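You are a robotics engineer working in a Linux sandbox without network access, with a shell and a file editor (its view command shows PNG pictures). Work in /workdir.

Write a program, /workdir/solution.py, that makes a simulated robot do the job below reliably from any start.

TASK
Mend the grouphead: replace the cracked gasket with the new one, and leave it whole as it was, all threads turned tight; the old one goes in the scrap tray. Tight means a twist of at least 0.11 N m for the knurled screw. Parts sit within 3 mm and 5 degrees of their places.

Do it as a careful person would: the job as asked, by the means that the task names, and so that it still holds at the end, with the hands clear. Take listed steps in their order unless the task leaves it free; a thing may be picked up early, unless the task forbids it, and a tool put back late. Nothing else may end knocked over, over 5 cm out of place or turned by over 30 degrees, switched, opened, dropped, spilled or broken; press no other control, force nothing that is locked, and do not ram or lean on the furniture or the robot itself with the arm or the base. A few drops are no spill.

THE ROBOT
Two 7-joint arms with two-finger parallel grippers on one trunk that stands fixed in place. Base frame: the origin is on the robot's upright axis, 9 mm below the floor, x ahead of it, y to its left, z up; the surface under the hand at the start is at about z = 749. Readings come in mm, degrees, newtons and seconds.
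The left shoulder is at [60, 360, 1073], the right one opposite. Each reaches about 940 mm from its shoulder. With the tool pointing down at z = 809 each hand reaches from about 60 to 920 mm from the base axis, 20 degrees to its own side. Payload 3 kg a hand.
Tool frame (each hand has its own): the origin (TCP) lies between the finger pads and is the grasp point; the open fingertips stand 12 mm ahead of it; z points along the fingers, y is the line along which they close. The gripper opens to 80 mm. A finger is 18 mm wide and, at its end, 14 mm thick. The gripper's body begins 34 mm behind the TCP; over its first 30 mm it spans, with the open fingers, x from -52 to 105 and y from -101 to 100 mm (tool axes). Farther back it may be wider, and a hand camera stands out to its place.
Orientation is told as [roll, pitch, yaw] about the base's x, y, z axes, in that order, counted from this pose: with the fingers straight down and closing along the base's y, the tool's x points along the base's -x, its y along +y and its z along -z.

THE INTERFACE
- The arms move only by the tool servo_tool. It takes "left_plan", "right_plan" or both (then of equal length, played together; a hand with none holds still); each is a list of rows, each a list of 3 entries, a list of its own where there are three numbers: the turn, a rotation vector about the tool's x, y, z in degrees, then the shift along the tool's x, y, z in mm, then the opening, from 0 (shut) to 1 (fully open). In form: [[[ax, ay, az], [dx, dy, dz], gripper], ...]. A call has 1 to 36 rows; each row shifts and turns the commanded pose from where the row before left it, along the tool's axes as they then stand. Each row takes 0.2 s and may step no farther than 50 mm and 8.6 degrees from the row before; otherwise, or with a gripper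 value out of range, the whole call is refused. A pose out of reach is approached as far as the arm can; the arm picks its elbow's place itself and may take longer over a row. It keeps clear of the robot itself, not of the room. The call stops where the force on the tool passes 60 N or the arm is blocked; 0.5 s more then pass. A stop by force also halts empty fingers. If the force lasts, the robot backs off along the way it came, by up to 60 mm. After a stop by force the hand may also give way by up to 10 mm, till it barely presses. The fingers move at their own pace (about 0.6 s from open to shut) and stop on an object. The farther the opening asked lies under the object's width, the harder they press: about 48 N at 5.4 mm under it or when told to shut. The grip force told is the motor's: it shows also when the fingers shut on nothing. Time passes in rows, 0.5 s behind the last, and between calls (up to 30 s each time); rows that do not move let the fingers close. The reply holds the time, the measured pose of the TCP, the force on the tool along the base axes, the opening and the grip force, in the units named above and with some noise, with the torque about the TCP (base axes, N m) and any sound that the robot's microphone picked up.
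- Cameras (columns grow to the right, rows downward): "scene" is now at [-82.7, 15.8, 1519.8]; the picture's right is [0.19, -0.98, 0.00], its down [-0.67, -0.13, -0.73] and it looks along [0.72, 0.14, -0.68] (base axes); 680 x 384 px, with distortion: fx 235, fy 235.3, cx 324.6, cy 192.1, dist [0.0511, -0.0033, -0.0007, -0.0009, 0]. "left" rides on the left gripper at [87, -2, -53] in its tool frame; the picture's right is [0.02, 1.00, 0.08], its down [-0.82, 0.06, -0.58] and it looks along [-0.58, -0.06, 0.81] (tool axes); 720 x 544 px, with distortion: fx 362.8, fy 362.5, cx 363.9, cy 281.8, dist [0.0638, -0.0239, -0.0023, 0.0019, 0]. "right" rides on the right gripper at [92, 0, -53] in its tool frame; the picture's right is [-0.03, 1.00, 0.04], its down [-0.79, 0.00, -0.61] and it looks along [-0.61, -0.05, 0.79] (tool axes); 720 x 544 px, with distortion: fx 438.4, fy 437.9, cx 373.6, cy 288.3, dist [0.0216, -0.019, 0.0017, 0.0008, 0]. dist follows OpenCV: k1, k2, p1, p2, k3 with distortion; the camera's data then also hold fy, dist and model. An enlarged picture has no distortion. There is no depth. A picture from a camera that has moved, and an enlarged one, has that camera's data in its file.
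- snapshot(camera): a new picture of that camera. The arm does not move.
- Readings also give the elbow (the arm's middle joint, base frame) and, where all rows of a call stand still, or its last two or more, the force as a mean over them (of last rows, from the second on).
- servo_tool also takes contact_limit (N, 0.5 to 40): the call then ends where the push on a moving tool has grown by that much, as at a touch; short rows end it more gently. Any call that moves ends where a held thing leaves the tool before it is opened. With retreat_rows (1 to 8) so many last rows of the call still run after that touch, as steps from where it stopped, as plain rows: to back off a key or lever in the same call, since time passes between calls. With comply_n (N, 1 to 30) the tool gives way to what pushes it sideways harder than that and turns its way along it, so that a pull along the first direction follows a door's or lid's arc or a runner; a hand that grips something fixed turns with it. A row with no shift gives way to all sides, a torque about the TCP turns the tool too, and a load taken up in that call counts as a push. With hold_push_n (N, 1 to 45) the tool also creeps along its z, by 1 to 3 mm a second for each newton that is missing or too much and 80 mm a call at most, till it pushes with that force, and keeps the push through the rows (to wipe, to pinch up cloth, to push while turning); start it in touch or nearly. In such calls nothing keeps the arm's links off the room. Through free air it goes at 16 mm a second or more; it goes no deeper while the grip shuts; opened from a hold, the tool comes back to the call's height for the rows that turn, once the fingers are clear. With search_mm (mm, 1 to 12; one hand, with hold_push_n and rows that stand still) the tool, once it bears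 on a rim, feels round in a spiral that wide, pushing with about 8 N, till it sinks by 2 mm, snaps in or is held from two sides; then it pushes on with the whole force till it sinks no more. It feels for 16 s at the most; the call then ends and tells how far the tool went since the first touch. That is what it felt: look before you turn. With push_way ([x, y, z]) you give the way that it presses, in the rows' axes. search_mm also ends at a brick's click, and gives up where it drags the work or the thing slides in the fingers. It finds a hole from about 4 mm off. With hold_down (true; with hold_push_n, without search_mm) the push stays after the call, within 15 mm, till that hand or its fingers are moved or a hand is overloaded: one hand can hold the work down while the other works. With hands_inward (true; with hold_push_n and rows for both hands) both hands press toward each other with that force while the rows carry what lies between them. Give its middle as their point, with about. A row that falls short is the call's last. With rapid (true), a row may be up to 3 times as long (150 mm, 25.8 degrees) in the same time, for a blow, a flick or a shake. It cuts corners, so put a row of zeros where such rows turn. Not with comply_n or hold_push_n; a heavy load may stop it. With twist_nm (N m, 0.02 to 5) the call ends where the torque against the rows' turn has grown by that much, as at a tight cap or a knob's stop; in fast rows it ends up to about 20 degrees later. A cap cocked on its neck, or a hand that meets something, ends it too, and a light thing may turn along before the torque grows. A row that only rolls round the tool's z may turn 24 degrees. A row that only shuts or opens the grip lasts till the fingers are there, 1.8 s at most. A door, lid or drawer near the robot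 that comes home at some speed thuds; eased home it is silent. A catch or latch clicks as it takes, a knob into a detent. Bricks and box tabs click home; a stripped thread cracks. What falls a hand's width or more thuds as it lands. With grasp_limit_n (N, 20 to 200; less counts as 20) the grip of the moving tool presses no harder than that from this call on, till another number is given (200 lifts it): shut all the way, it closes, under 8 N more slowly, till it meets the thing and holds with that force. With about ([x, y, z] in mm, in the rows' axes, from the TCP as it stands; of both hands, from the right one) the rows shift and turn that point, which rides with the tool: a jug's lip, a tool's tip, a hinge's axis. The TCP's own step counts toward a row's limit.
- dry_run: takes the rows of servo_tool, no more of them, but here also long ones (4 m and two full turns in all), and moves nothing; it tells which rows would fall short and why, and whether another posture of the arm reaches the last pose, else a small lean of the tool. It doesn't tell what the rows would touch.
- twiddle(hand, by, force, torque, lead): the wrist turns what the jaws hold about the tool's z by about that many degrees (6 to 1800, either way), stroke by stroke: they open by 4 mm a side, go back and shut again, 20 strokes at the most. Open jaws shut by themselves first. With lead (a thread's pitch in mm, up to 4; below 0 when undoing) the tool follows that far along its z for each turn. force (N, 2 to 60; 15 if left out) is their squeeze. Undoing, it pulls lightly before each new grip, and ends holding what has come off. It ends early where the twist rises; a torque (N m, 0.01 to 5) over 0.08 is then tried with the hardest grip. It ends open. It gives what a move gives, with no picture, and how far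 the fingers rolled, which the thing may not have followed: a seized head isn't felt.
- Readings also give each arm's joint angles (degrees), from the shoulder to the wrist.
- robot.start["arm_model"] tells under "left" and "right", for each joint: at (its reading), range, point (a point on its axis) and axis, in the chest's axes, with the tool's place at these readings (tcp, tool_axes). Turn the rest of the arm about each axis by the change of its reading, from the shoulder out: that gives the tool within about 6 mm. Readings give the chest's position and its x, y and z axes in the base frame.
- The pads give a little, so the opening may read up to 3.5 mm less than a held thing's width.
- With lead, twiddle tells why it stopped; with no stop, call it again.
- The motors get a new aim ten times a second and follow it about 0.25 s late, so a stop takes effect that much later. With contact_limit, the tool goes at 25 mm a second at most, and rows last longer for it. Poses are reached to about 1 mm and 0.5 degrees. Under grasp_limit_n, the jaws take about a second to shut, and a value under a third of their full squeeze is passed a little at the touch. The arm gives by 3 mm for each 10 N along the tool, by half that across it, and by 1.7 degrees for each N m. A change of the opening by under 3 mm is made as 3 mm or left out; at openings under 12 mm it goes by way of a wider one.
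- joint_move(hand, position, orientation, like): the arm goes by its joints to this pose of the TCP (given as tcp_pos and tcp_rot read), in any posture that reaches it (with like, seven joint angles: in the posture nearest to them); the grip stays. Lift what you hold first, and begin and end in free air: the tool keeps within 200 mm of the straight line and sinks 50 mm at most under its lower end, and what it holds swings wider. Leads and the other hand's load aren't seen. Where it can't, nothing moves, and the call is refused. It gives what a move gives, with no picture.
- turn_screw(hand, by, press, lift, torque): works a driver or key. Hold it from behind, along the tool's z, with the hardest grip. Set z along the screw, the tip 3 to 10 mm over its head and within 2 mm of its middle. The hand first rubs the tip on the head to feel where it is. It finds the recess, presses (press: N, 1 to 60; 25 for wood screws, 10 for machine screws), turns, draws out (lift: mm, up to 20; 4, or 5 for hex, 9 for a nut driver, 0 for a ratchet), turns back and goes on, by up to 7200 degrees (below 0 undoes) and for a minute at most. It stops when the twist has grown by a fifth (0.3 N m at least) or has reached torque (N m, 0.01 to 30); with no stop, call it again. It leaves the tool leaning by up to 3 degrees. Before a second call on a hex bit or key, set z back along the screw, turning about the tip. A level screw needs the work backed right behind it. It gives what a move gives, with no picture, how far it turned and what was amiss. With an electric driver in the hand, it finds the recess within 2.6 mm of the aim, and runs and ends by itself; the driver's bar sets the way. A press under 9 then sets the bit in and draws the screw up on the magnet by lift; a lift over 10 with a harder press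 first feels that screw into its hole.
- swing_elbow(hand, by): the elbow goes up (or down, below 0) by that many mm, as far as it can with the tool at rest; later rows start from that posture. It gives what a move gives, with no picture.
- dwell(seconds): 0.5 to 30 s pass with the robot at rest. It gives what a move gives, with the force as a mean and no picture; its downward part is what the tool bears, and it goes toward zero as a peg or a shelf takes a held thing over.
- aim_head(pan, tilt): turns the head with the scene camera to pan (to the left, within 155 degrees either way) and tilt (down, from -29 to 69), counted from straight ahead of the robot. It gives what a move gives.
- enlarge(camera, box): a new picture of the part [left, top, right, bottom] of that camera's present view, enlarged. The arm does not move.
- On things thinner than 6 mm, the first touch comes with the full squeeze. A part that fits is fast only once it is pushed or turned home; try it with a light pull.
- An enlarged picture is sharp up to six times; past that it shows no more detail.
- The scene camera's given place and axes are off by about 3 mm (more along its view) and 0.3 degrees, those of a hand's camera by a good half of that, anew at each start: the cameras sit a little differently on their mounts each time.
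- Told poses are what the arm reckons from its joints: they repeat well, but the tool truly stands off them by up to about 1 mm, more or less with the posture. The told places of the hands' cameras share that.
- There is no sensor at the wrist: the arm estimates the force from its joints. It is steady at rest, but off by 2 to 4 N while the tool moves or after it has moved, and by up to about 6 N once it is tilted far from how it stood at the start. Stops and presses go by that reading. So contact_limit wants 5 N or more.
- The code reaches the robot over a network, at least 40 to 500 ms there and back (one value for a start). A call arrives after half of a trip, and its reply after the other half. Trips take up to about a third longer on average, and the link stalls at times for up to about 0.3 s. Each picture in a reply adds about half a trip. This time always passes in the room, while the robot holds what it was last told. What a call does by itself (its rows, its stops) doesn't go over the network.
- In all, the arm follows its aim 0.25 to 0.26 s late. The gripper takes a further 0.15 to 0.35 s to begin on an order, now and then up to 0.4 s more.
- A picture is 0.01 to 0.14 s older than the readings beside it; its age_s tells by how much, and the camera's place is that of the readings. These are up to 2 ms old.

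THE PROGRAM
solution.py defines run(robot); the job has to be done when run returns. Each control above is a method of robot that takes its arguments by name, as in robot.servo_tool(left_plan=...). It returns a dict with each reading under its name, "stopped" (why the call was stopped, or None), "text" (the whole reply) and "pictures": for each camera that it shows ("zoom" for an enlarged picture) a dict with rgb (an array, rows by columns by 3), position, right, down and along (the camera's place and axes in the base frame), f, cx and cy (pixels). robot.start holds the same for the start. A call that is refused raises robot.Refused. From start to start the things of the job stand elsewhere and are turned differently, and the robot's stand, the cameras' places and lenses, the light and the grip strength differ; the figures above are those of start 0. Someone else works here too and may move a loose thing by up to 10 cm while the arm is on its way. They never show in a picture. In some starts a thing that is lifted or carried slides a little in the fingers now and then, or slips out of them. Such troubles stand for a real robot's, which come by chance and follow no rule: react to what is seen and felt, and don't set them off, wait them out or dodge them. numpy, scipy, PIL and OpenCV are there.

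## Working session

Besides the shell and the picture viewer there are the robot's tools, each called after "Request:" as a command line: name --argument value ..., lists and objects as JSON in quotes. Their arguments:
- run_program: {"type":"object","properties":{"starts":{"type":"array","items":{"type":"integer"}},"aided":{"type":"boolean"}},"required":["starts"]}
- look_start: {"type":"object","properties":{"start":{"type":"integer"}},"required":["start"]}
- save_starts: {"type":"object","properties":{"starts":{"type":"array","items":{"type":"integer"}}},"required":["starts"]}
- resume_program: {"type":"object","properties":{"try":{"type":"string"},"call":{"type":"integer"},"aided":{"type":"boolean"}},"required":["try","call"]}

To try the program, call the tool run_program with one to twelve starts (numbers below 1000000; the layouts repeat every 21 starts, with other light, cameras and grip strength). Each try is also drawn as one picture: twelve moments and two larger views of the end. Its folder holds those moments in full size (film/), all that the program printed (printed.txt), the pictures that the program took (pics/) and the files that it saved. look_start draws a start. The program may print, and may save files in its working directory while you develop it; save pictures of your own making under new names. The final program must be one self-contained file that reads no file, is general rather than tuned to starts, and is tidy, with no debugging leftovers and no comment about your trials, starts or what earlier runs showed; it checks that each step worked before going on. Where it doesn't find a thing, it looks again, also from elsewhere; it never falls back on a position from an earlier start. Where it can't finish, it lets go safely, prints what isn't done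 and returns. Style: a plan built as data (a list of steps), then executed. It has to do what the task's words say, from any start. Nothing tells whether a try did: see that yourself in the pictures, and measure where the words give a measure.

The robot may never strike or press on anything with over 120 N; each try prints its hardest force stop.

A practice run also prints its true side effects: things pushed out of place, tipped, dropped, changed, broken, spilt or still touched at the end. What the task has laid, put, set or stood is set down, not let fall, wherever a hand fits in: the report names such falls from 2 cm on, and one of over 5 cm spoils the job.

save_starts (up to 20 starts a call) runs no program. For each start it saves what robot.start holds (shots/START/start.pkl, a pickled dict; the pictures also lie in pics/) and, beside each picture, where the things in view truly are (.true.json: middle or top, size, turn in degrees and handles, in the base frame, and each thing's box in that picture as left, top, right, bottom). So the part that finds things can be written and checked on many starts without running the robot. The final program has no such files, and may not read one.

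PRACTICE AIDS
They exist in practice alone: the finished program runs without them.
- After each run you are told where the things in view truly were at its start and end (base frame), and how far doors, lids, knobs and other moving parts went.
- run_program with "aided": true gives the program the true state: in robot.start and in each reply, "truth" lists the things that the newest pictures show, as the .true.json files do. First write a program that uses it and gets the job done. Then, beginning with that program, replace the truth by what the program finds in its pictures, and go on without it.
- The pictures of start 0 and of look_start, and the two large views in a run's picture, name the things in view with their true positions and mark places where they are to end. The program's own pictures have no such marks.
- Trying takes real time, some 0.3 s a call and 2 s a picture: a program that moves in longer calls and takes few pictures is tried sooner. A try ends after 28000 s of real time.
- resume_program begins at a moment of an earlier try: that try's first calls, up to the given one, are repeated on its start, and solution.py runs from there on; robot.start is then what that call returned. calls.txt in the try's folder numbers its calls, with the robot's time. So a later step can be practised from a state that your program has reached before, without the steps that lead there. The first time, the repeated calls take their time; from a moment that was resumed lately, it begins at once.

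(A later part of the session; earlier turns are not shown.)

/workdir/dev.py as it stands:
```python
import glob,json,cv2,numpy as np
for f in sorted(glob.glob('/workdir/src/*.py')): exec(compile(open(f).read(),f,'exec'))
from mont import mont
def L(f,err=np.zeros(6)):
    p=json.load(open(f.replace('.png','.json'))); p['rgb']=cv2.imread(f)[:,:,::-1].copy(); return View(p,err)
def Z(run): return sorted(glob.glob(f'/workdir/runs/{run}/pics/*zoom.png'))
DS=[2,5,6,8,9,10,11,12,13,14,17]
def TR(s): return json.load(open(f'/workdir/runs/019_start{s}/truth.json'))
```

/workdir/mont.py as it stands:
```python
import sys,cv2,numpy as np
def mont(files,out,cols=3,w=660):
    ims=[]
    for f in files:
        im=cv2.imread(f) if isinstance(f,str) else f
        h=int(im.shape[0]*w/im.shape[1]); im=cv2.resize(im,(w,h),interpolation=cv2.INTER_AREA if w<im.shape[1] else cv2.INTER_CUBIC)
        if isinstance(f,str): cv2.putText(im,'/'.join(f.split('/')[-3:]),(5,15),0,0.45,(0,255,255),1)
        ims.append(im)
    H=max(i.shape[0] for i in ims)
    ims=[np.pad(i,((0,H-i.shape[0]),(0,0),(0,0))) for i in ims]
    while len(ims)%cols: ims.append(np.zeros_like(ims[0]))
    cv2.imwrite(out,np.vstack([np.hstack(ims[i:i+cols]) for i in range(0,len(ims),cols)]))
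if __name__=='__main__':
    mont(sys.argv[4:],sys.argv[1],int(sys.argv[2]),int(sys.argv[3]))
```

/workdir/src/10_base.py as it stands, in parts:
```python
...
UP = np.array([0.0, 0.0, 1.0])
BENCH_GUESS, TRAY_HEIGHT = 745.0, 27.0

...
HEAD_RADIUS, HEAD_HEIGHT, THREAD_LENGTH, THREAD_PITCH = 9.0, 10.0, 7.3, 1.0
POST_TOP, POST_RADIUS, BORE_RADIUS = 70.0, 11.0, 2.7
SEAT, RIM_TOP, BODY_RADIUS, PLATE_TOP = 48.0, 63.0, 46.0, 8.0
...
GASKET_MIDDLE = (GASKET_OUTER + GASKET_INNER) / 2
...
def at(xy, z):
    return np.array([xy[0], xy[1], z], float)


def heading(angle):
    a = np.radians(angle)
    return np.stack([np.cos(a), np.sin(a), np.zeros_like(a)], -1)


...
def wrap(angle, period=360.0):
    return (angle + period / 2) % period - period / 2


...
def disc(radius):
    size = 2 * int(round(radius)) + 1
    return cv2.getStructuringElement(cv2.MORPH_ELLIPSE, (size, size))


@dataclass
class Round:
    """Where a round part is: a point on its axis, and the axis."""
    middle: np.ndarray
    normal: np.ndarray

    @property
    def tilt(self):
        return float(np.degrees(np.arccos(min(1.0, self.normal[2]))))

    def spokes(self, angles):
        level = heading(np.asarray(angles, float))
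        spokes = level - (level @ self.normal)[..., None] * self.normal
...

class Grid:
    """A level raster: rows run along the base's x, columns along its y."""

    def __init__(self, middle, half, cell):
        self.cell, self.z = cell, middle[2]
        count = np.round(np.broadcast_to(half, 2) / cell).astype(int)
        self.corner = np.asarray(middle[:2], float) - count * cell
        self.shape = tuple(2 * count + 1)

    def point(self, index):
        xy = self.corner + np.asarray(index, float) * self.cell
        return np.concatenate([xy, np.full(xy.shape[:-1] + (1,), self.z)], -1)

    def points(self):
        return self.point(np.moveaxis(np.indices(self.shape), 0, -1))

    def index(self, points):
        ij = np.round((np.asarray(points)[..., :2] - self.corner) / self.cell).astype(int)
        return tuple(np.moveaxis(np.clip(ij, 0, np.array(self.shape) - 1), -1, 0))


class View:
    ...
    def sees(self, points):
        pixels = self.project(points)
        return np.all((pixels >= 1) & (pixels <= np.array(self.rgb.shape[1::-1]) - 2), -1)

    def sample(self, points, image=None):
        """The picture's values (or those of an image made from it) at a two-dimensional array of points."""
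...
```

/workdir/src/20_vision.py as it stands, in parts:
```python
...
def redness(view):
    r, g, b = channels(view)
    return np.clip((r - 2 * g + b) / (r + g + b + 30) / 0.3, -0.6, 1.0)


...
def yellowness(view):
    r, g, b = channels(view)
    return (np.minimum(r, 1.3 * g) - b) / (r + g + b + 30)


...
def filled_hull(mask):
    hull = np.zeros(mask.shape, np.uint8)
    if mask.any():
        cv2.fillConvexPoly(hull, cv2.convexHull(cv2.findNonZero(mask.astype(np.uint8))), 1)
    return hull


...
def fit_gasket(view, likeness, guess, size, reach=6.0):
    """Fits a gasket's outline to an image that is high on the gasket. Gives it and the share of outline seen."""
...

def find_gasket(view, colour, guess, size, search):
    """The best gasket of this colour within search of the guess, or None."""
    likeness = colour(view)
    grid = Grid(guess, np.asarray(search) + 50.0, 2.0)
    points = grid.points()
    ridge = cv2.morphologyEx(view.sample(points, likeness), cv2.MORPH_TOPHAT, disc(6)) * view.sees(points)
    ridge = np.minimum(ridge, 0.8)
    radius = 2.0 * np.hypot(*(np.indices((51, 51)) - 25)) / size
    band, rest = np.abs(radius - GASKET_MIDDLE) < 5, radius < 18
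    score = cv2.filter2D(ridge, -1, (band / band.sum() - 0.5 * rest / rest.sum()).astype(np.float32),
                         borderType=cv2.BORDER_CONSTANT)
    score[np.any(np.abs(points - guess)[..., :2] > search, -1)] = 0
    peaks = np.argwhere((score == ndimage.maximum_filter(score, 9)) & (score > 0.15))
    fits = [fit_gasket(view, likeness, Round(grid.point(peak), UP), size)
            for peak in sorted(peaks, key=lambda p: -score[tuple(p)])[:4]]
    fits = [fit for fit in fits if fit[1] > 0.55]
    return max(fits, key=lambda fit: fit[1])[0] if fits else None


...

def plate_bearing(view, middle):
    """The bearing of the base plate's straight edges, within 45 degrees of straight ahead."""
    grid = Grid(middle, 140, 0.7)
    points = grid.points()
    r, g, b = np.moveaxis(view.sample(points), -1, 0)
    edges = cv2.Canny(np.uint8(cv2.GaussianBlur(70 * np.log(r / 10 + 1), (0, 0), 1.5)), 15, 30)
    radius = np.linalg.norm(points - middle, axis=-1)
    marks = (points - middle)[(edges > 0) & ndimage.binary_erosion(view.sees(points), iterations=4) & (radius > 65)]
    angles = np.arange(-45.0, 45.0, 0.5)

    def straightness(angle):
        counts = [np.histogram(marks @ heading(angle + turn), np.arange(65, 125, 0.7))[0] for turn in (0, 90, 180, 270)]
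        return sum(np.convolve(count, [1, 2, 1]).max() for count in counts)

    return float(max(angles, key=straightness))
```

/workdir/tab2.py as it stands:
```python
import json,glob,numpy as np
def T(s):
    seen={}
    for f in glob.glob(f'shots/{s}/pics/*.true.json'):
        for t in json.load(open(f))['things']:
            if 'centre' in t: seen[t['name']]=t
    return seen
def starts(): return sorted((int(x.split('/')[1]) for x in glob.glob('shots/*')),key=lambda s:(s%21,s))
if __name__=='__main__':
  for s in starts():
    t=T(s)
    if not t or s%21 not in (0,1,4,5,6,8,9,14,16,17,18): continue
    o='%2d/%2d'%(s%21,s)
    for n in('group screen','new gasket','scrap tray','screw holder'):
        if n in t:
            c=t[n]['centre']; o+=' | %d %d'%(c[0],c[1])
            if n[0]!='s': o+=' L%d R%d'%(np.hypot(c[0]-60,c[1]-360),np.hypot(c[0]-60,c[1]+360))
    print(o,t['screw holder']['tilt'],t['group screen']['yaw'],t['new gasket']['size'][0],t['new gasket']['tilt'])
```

View /tmp/m.png

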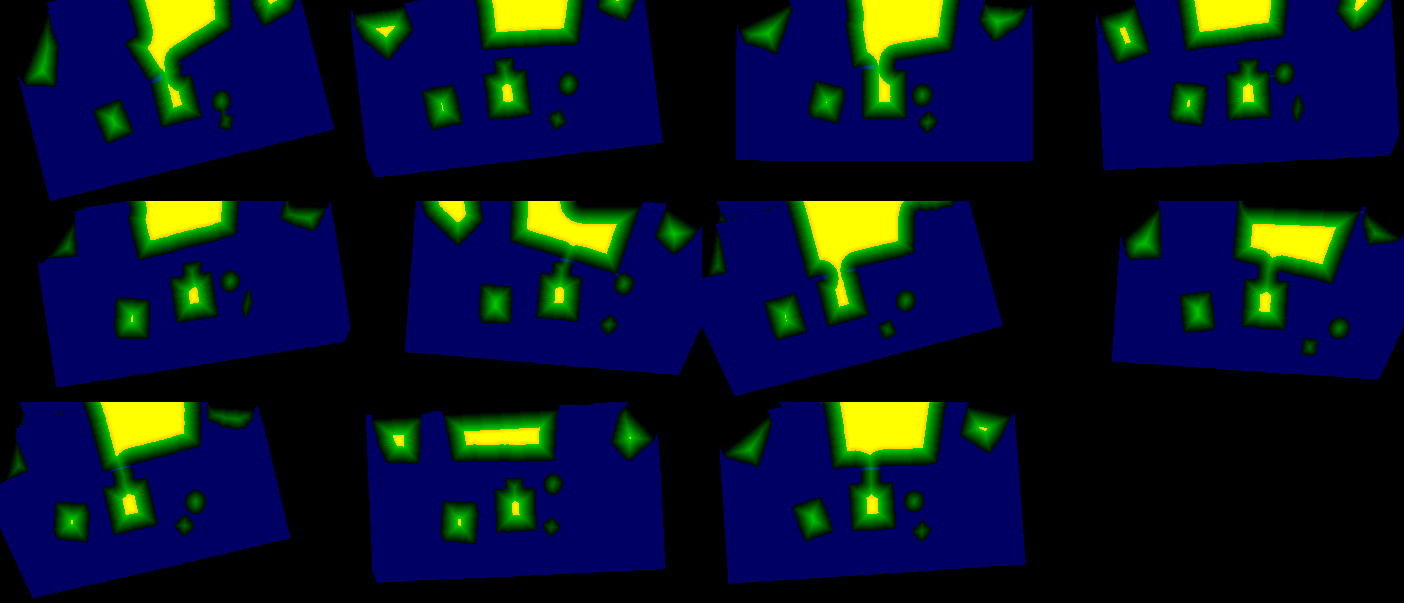

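```bash
cd /workdir && python3 mont.py /tmp/m2.png 3 660 $(for s in 2 5 6 8 9 10 11 12 13 14 15 17; do ls runs/019_start$s/pics/*zoom.png | head -1; done)
```

```text
(no output)
```

View /tmp/m2.png

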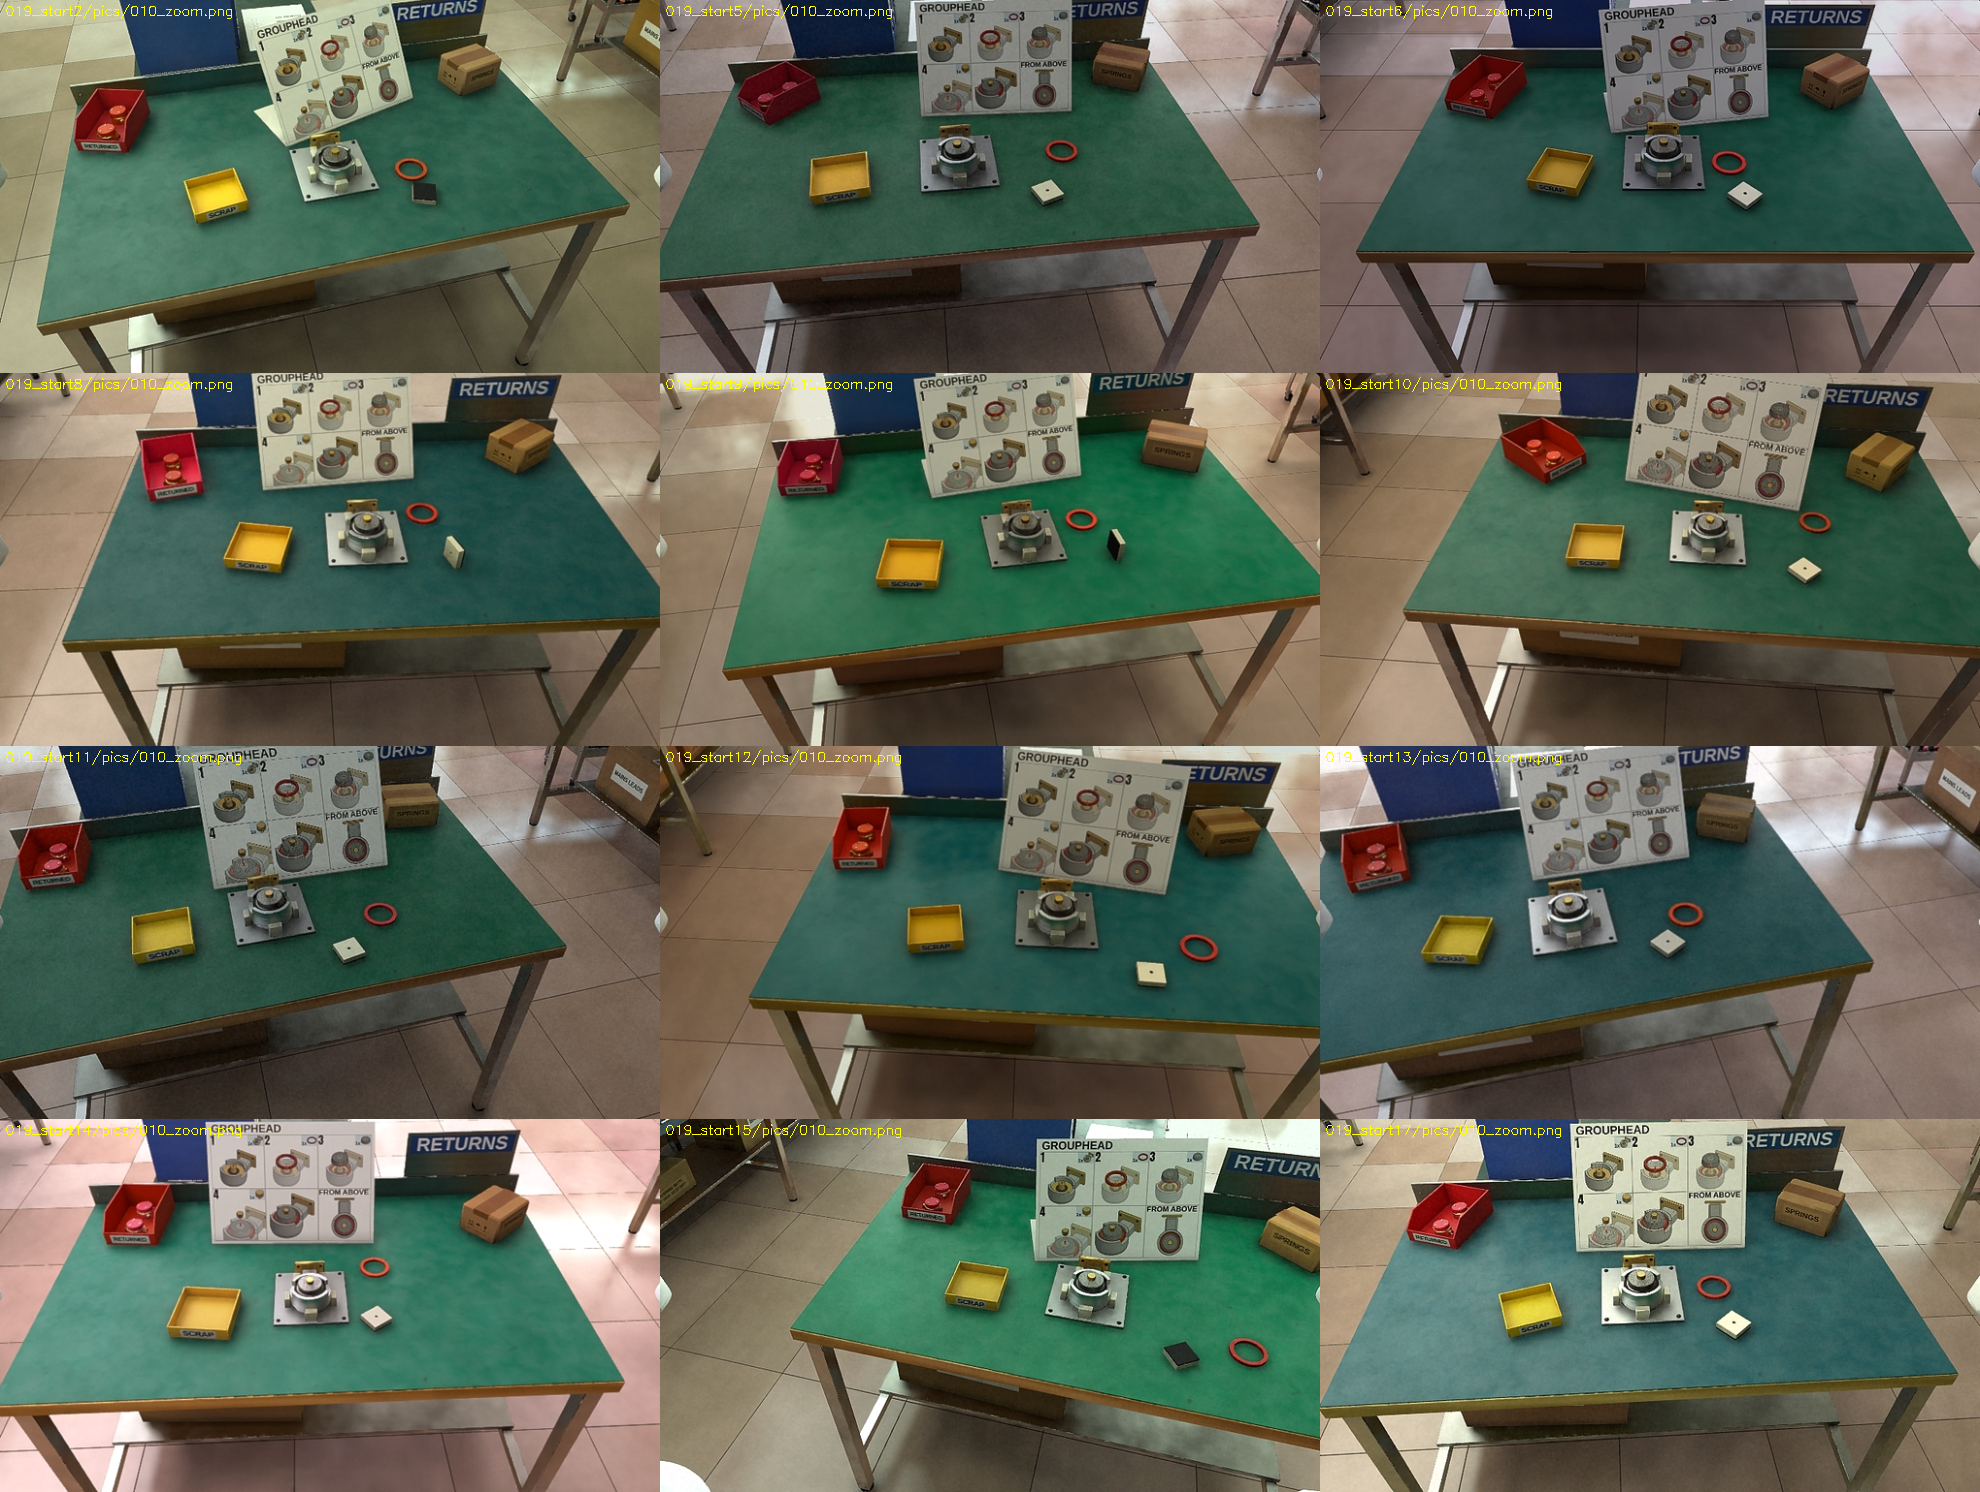

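```bash
cd /workdir && ls runs/01[3-7]_start1/pics/*.png runs/00[89]_start0/pics/*.png runs/01[01]_start0/pics/*.png | tr '\n' ' '
```

```text
runs/008_start0/pics/056_left.png runs/008_start0/pics/057_right.png runs/008_start0/pics/058_scene.png runs/008_start0/pics/065_zoom.png runs/008_start0/pics/070_zoom.png runs/008_start0/pics/074_left.png runs/008_start0/pics/077_left.png runs/008_start0/pics/079_left.png runs/008_start0/pics/086_zoom.png runs/008_start0/pics/087_left.png runs/009_start0/pics/088_left.png runs/009_start0/pics/089_right.png runs/009_start0/pics/090_scene.png runs/010_start0/pics/089_left.png runs/010_start0/pics/090_right.png runs/010_start0/pics/091_scene.png runs/011_start0/pics/089_left.png runs/011_start0/pics/090_right.png runs/011_start0/pics/091_scene.png runs/011_start0/pics/098_zoom.png runs/011_start0/pics/099_left.png runs/011_start0/pics/101_zoom.png runs/011_start0/pics/102_left.png runs/011_start0/pics/104_zoom.png runs/011_start0/pics/105_left.png runs/011_start0/pics/107_zoom.png runs/011_start0/pics/108_left.png runs/011_start0/pics/110_zoom.png runs/011_start0/pics/111_left.png runs/011_start0/pics/114_zoom.png runs/011_start0/pics/115_left.png runs/011_start0/pics/117_zoom.png runs/011_start0/pics/118_left.png runs/011_start0/pics/120_zoom.png runs/011_start0/pics/121_left.png runs/013_start1/pics/000_left.png runs/013_start1/pics/000_right.png runs/013_start1/pics/000_scene.png runs/013_start1/pics/031_zoom.png runs/014_start1/pics/032_left.png runs/014_start1/pics/033_right.png runs/014_start1/pics/034_scene.png runs/014_start1/pics/039_zoom.png runs/014_start1/pics/059_zoom.png runs/014_start1/pics/061_zoom.png runs/014_start1/pics/067_zoom.png runs/014_start1/pics/074_zoom.png runs/014_start1/pics/078_zoom.png runs/015_start1/pics/032_left.png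 runs/015_start1/pics/033_right.png runs/015_start1/pics/034_scene.png runs/015_start1/pics/045_zoom.png runs/015_start1/pics/049_zoom.png runs/015_start1/pics/050_left.png runs/015_start1/pics/080_zoom.png runs/016_start1/pics/032_left.png runs/016_start1/pics/033_right.png runs/016_start1/pics/034_scene.png runs/016_start1/pics/070_zoom.png runs/017_start1/pics/081_right.png 
```

```bash
cd /workdir && python3 mont.py /tmp/m.png 3 560 runs/013_start1/pics/031_zoom.png runs/014_start1/pics/0{59,61,78}_zoom.png runs/008_start0/pics/0{65,70}_zoom.png runs/015_start1/pics/0{45,49,80}_zoom.png
```

```text
(no output)
```

View /tmp/m.png

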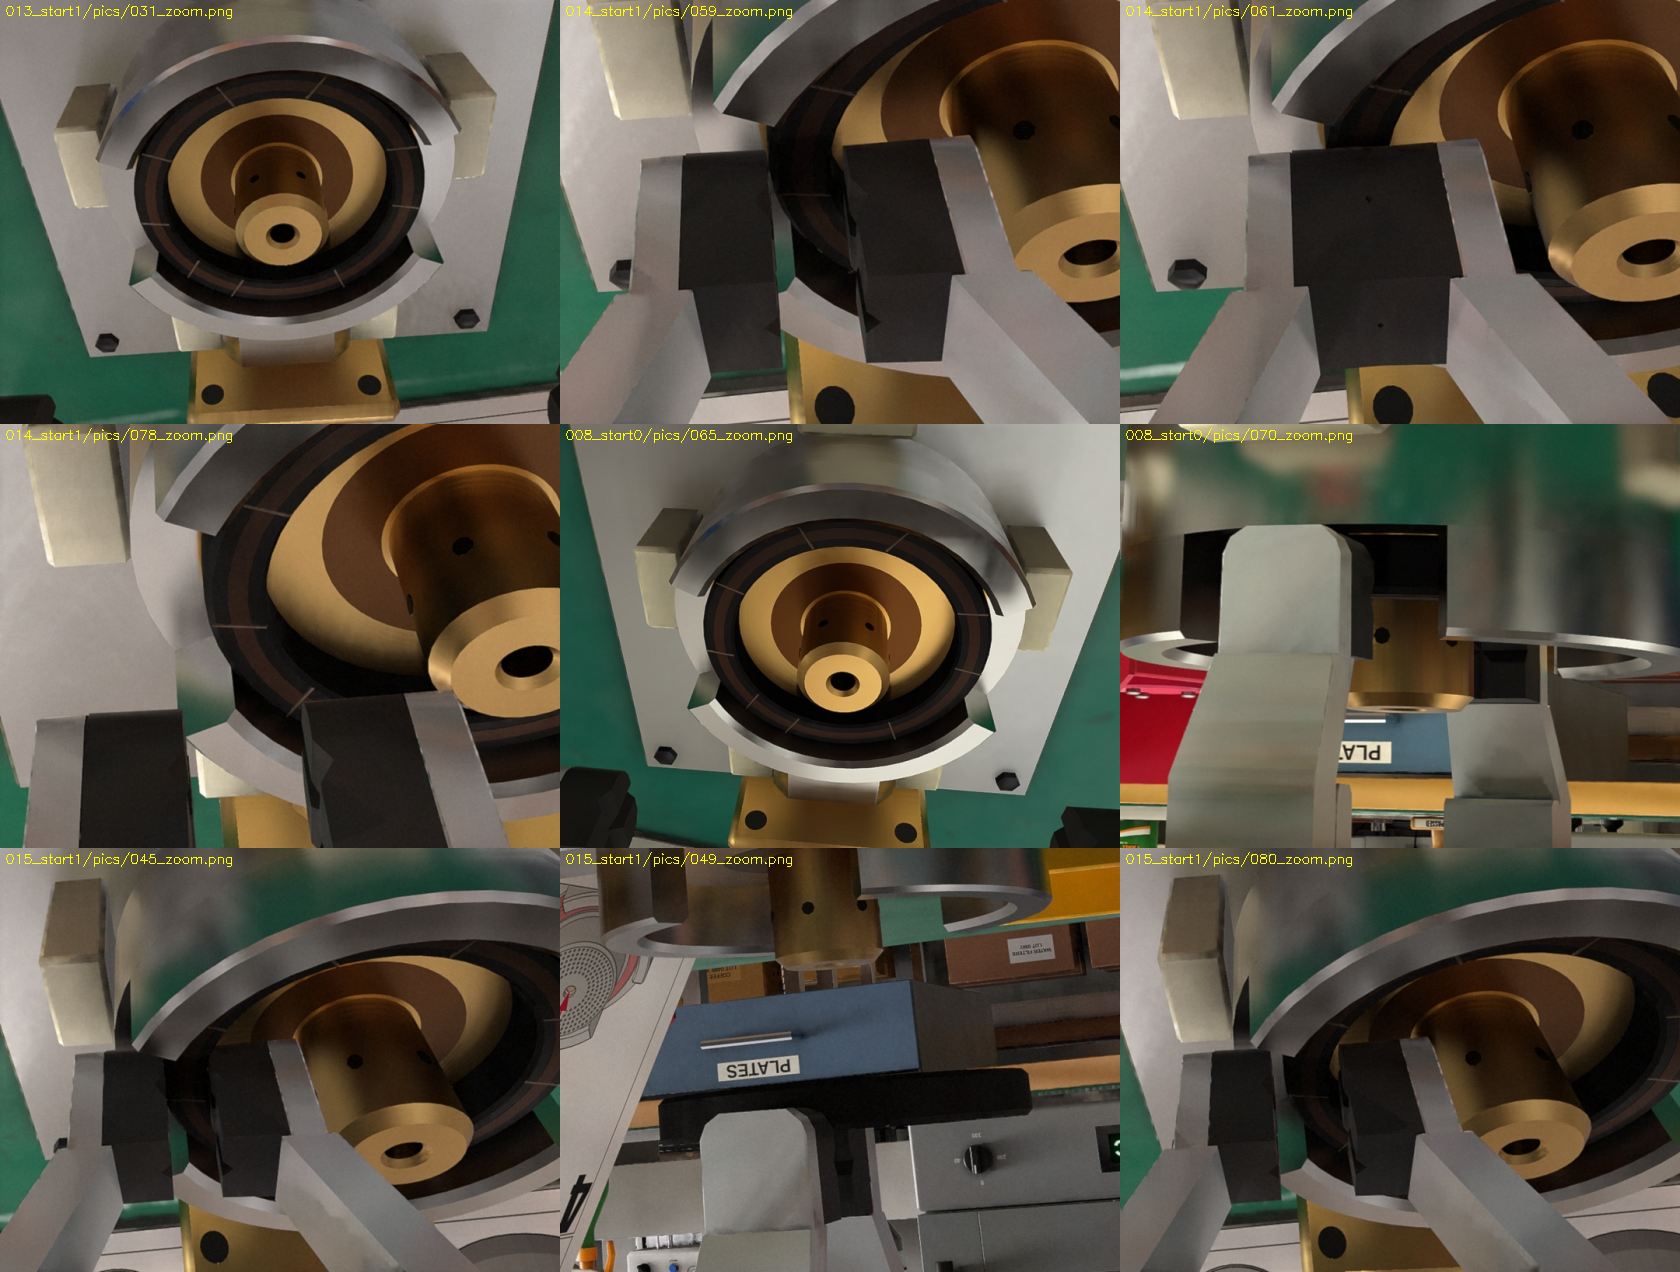

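```bash
cd /workdir && python3 - <<'E'
s=open('src/20_vision.py').read()
a=s.index('def find_gasket'); b=s.index('def plate_bearing')
new='''def ring_marks(view, likeness, guess, size, search):
    """The points within search of the guess where the image looks like a gasket lying level, the likeliest first."""
    grid = Grid(guess, np.asarray(search) + 50.0, 2.0)
    points = grid.points()
    ridge = cv2.morphologyEx(view.sample(points, likeness), cv2.MORPH_TOPHAT, disc(6)) * view.sees(points)
    radius = 2.0 * np.hypot(*(np.indices((51, 51)) - 25)) / size
    band, rest = np.abs(radius - GASKET_MIDDLE) < 5, radius < 18
    score = cv2.filter2D(np.minimum(ridge, 0.8), -1, (band / band.sum() - 0.5 * rest / rest.sum()).astype(np.float32),
                         borderType=cv2.BORDER_CONSTANT)
    score[np.any(np.abs(points - guess)[..., :2] > search, -1)] = 0
    peaks = np.argwhere((score == ndimage.maximum_filter(score, 15)) & (score > 0.15))
    return [grid.point(peak) for peak in sorted(peaks, key=lambda p: -score[tuple(p)])[:4]]


def find_gasket(view, colour, guess, size, search):
    """The best gasket of this colour within search of the guess, or None."""
    likeness = colour(view)
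    fits = [fit_gasket(view, likeness, Round(mark, UP), size) for mark in ring_marks(view, likeness, guess, size, search)]
    fits = [fit for fit in fits if fit[1] > 0.55]
    return max(fits, key=lambda fit: fit[1])[0] if fits else None


def find_tray(view, guess, search):
    """The scrap tray, as the yellowest square thing within search of the guess, or None."""
    grid = Grid(guess, np.asarray(search) + 100.0, 2.0)
    points, yellow = grid.points(), yellowness(view)
    levels = [view.sample(points + lift * UP, yellow) * view.sees(points + lift * UP) for lift in (2.0, TRAY_HEIGHT)]
    cores = cv2.erode(cv2.morphologyEx(levels[1].astype(np.float32), cv2.MORPH_CLOSE, disc(8)), disc(14))
    for _ in range(4):
        strength, core = cores.max(), points.reshape(-1, 3)[cores.argmax()]
        if strength < 0.2:
            break
        distance = np.linalg.norm(points - core, axis=-1)
        cores[distance < 100] = 0
        footprint = np.ones(grid.shape, np.uint8)
        for level in levels:
            mask = ((level > 0.55 * strength) & (distance < 170)).astype(np.uint8)
            labels = ndimage.label(cv2.morphologyEx(mask, cv2.MORPH_CLOSE, disc(8)))[0]
            footprint &= filled_hull(mask * (labels == np.bincount(labels[distance < 45], mask[distance < 45]).argmax()))
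        if footprint.sum() > 1500:
            middle, sides, angle = cv2.minAreaRect(np.argwhere(footprint).astype(np.float32))
            if 95 < 2 * min(sides) and 2 * max(sides) < 160 and max(sides) < 1.2 * min(sides):
                return Tray(grid.point(middle), angle, sum(sides))
    return None


def find_post(view, guess, size):
    """The middle of the bare post's top face: an evenly lit brass disc round a dark bore; or None."""
    grid = Grid(guess, 20.0, 0.1)
    light = cv2.GaussianBlur(np.log(view.sample(grid.points()) + 15), (0, 0), 1.5)
    slope = np.linalg.norm(np.hypot(*np.gradient(light, axis=(0, 1))), axis=-1)
    radius = 0.1 * np.hypot(*(np.indices((241, 241)) - 120)) / size
    edge, face, bore = np.abs(radius - POST_FACE) < 0.3, (radius > 4.8) & (radius < POST_FACE - 0.5), radius < BORE_RADIUS
    score = cv2.filter2D(np.minimum(slope, 0.02), -1, (edge / edge.sum() - 3 * face / face.sum()).astype(np.float32))
    score[np.linalg.norm(grid.points() - guess, axis=-1) > 7.0] = -1
    i, j = np.unravel_index(score.argmax(), score.shape)
    patch = light[i - 120:i + 121, j - 120:j + 121, 0]
    return grid.point([i, j]) if score[i, j] > 0 and np.percentile(patch[bore], 25) < np.median(patch[face]) - 0.7 else None


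'''
s=s[:a]+new+s[b:]
open('src/20_vision.py','w').write(s)
s=open('src/10_base.py').read()
s=s.replace("POST_TOP, POST_RADIUS, BORE_RADIUS = 70.0, 11.0, 2.7","POST_TOP, POST_RADIUS, POST_FACE, BORE_RADIUS = 70.0, 11.0, 9.0, 2.7")
s=s.replace('''class Grid:''','''@dataclass
class Tray:
    middle: np.ndarray
    bearing: float
    width: float

    def room_at(self, point):
        """How far inside the nearest wall the point lies."""
        return self.width / 2 - TRAY_WALL - np.abs(heading(self.bearing + np.array([0, 90])) @ (point - self.middle)).max()


class Grid:''').replace("BENCH_GUESS, TRAY_HEIGHT = 745.0, 27.0","BENCH_GUESS, TRAY_HEIGHT, TRAY_WALL = 745.0, 27.0, 4.0")
open('src/10_base.py','w').write(s)
E
cat > /tmp/t2.py <<'E'
import sys,time; sys.path.insert(0,'/workdir')
exec(open('/workdir/dev.py').read())
np.set_printoptions(precision=2,suppress=True,linewidth=200)
import tab2
for s in DS:
    T=TR(s); T={**tab2.T(s),**T}; z=Z(f'019_start{s}'); tab=T['new gasket']['foot_top_z'][0]; size=T['new gasket']['size'][0]/73.3
    g=np.array(T['new gasket']['centre']); v=L(z[0]); t0=time.time()
    m=ring_marks(v,redness(v),np.array([740,0,tab+4]),size,(260,600)); tr=find_tray(v,np.array([750,0,tab]),(170,550))
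    print(s,[(x-g)[:2] for x in m],tr if 'scrap tray' not in T else tr and (tr.middle[:2]-T['scrap tray']['centre'][:2],round(wrap(tr.bearing-T['scrap tray']['yaw'],90),1),round(tr.width-T['scrap tray']['size'][0])),round(time.time()-t0,2))
ims=[]
for s,f in ((1,'013_start1/pics/031'),(1,'015_start1/pics/045'),(0,'008_start0/pics/065')):
    T=tab2.T(s); size=T['new gasket']['size'][0]/73.3; c=at(T['group screen']['centre'],T['group screen']['foot_top_z'][1]-2*size); v=L(f'runs/{f}_zoom.png')
    p=find_post(v,c,size); print(size,c,p)
    g=Grid(c if p is None else p,15,.05); im=v.sample(g.points())[:,:,::-1].astype(np.uint8).copy()
    cv2.circle(im,(300,300),int(POST_FACE*size/.05),(0,255,0),1); ims.append(im)
mont(ims,'/tmp/m.png',3,500)
E
python3 /tmp/t2.py | tail -14
```

```text
2 [array([-2., -2.]), array([102., 770.]), array([ 94., 704.]), array([-54.,  24.])] Tray(middle=array([710.72, 247.31, 733.  ]), bearing=23.198591232299805, width=115.02445220947266) 0.12
5 [array([ 5., -7.]), array([-51.,  15.]), array([ 59., -31.]), array([63.,  7.])] (array([ 3.54, -7.44]), -0.5, 2) 0.11
6 [array([3., 6.]), array([-57.,  14.]), array([-31.,  56.]), array([43., 54.])] (array([0.71, 4.82]), -0.0, 0) 0.11
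8 [array([-5., -3.]), array([ 81., 641.]), array([ 97., 583.]), array([ 51., 691.])] (array([-6.96, -4.71]), -0.5, 0) 0.11
9 [array([11., -4.]), array([-29., -46.]), array([-33.,  36.]), array([ 61., -32.])] (array([ 2.31, -1.64]), -0.4, 2) 0.12
10 [array([-1., 10.]), array([141.,  92.]), array([57., 10.]), array([-55.,  28.])] (array([0.83, 8.58]), -1.1, 2) 0.11
11 [array([0., 3.]), array([ 52., -23.]), array([-54.,  29.]), array([58., 13.])] (array([-1.17,  4.09]), -0.1, 4) 0.11
12 [array([ 6., -6.]), array([278.,  68.]), array([316., 800.]), array([316., 748.])] (array([ 5.01, -1.1 ]), -0.3, 2) 0.11
13 [array([ 2., -7.]), array([52., 31.]), array([ 44., -51.]), array([-40., -51.])] (array([ 2.2 , -6.95]), -0.8, 1) 0.11
14 [array([0., 2.]), array([116., 646.]), array([-2., 56.]), array([ 50., -24.])] (array([-1.84,  1.9 ]), 0.2, 3) 0.12
17 [array([-7., 12.]), array([199., 728.]), array([-25.,  68.]), array([53., -4.])] (array([-7.22,  6.6 ]), 0.2, 0) 0.12
0.9276944065484312 [810.   169.   802.14] [809.2  168.7  802.14]
0.9276944065484312 [810.   169.   802.14] None
1.0231923601637107 [780.    75.   820.95] [784.3   76.4  820.95]
```

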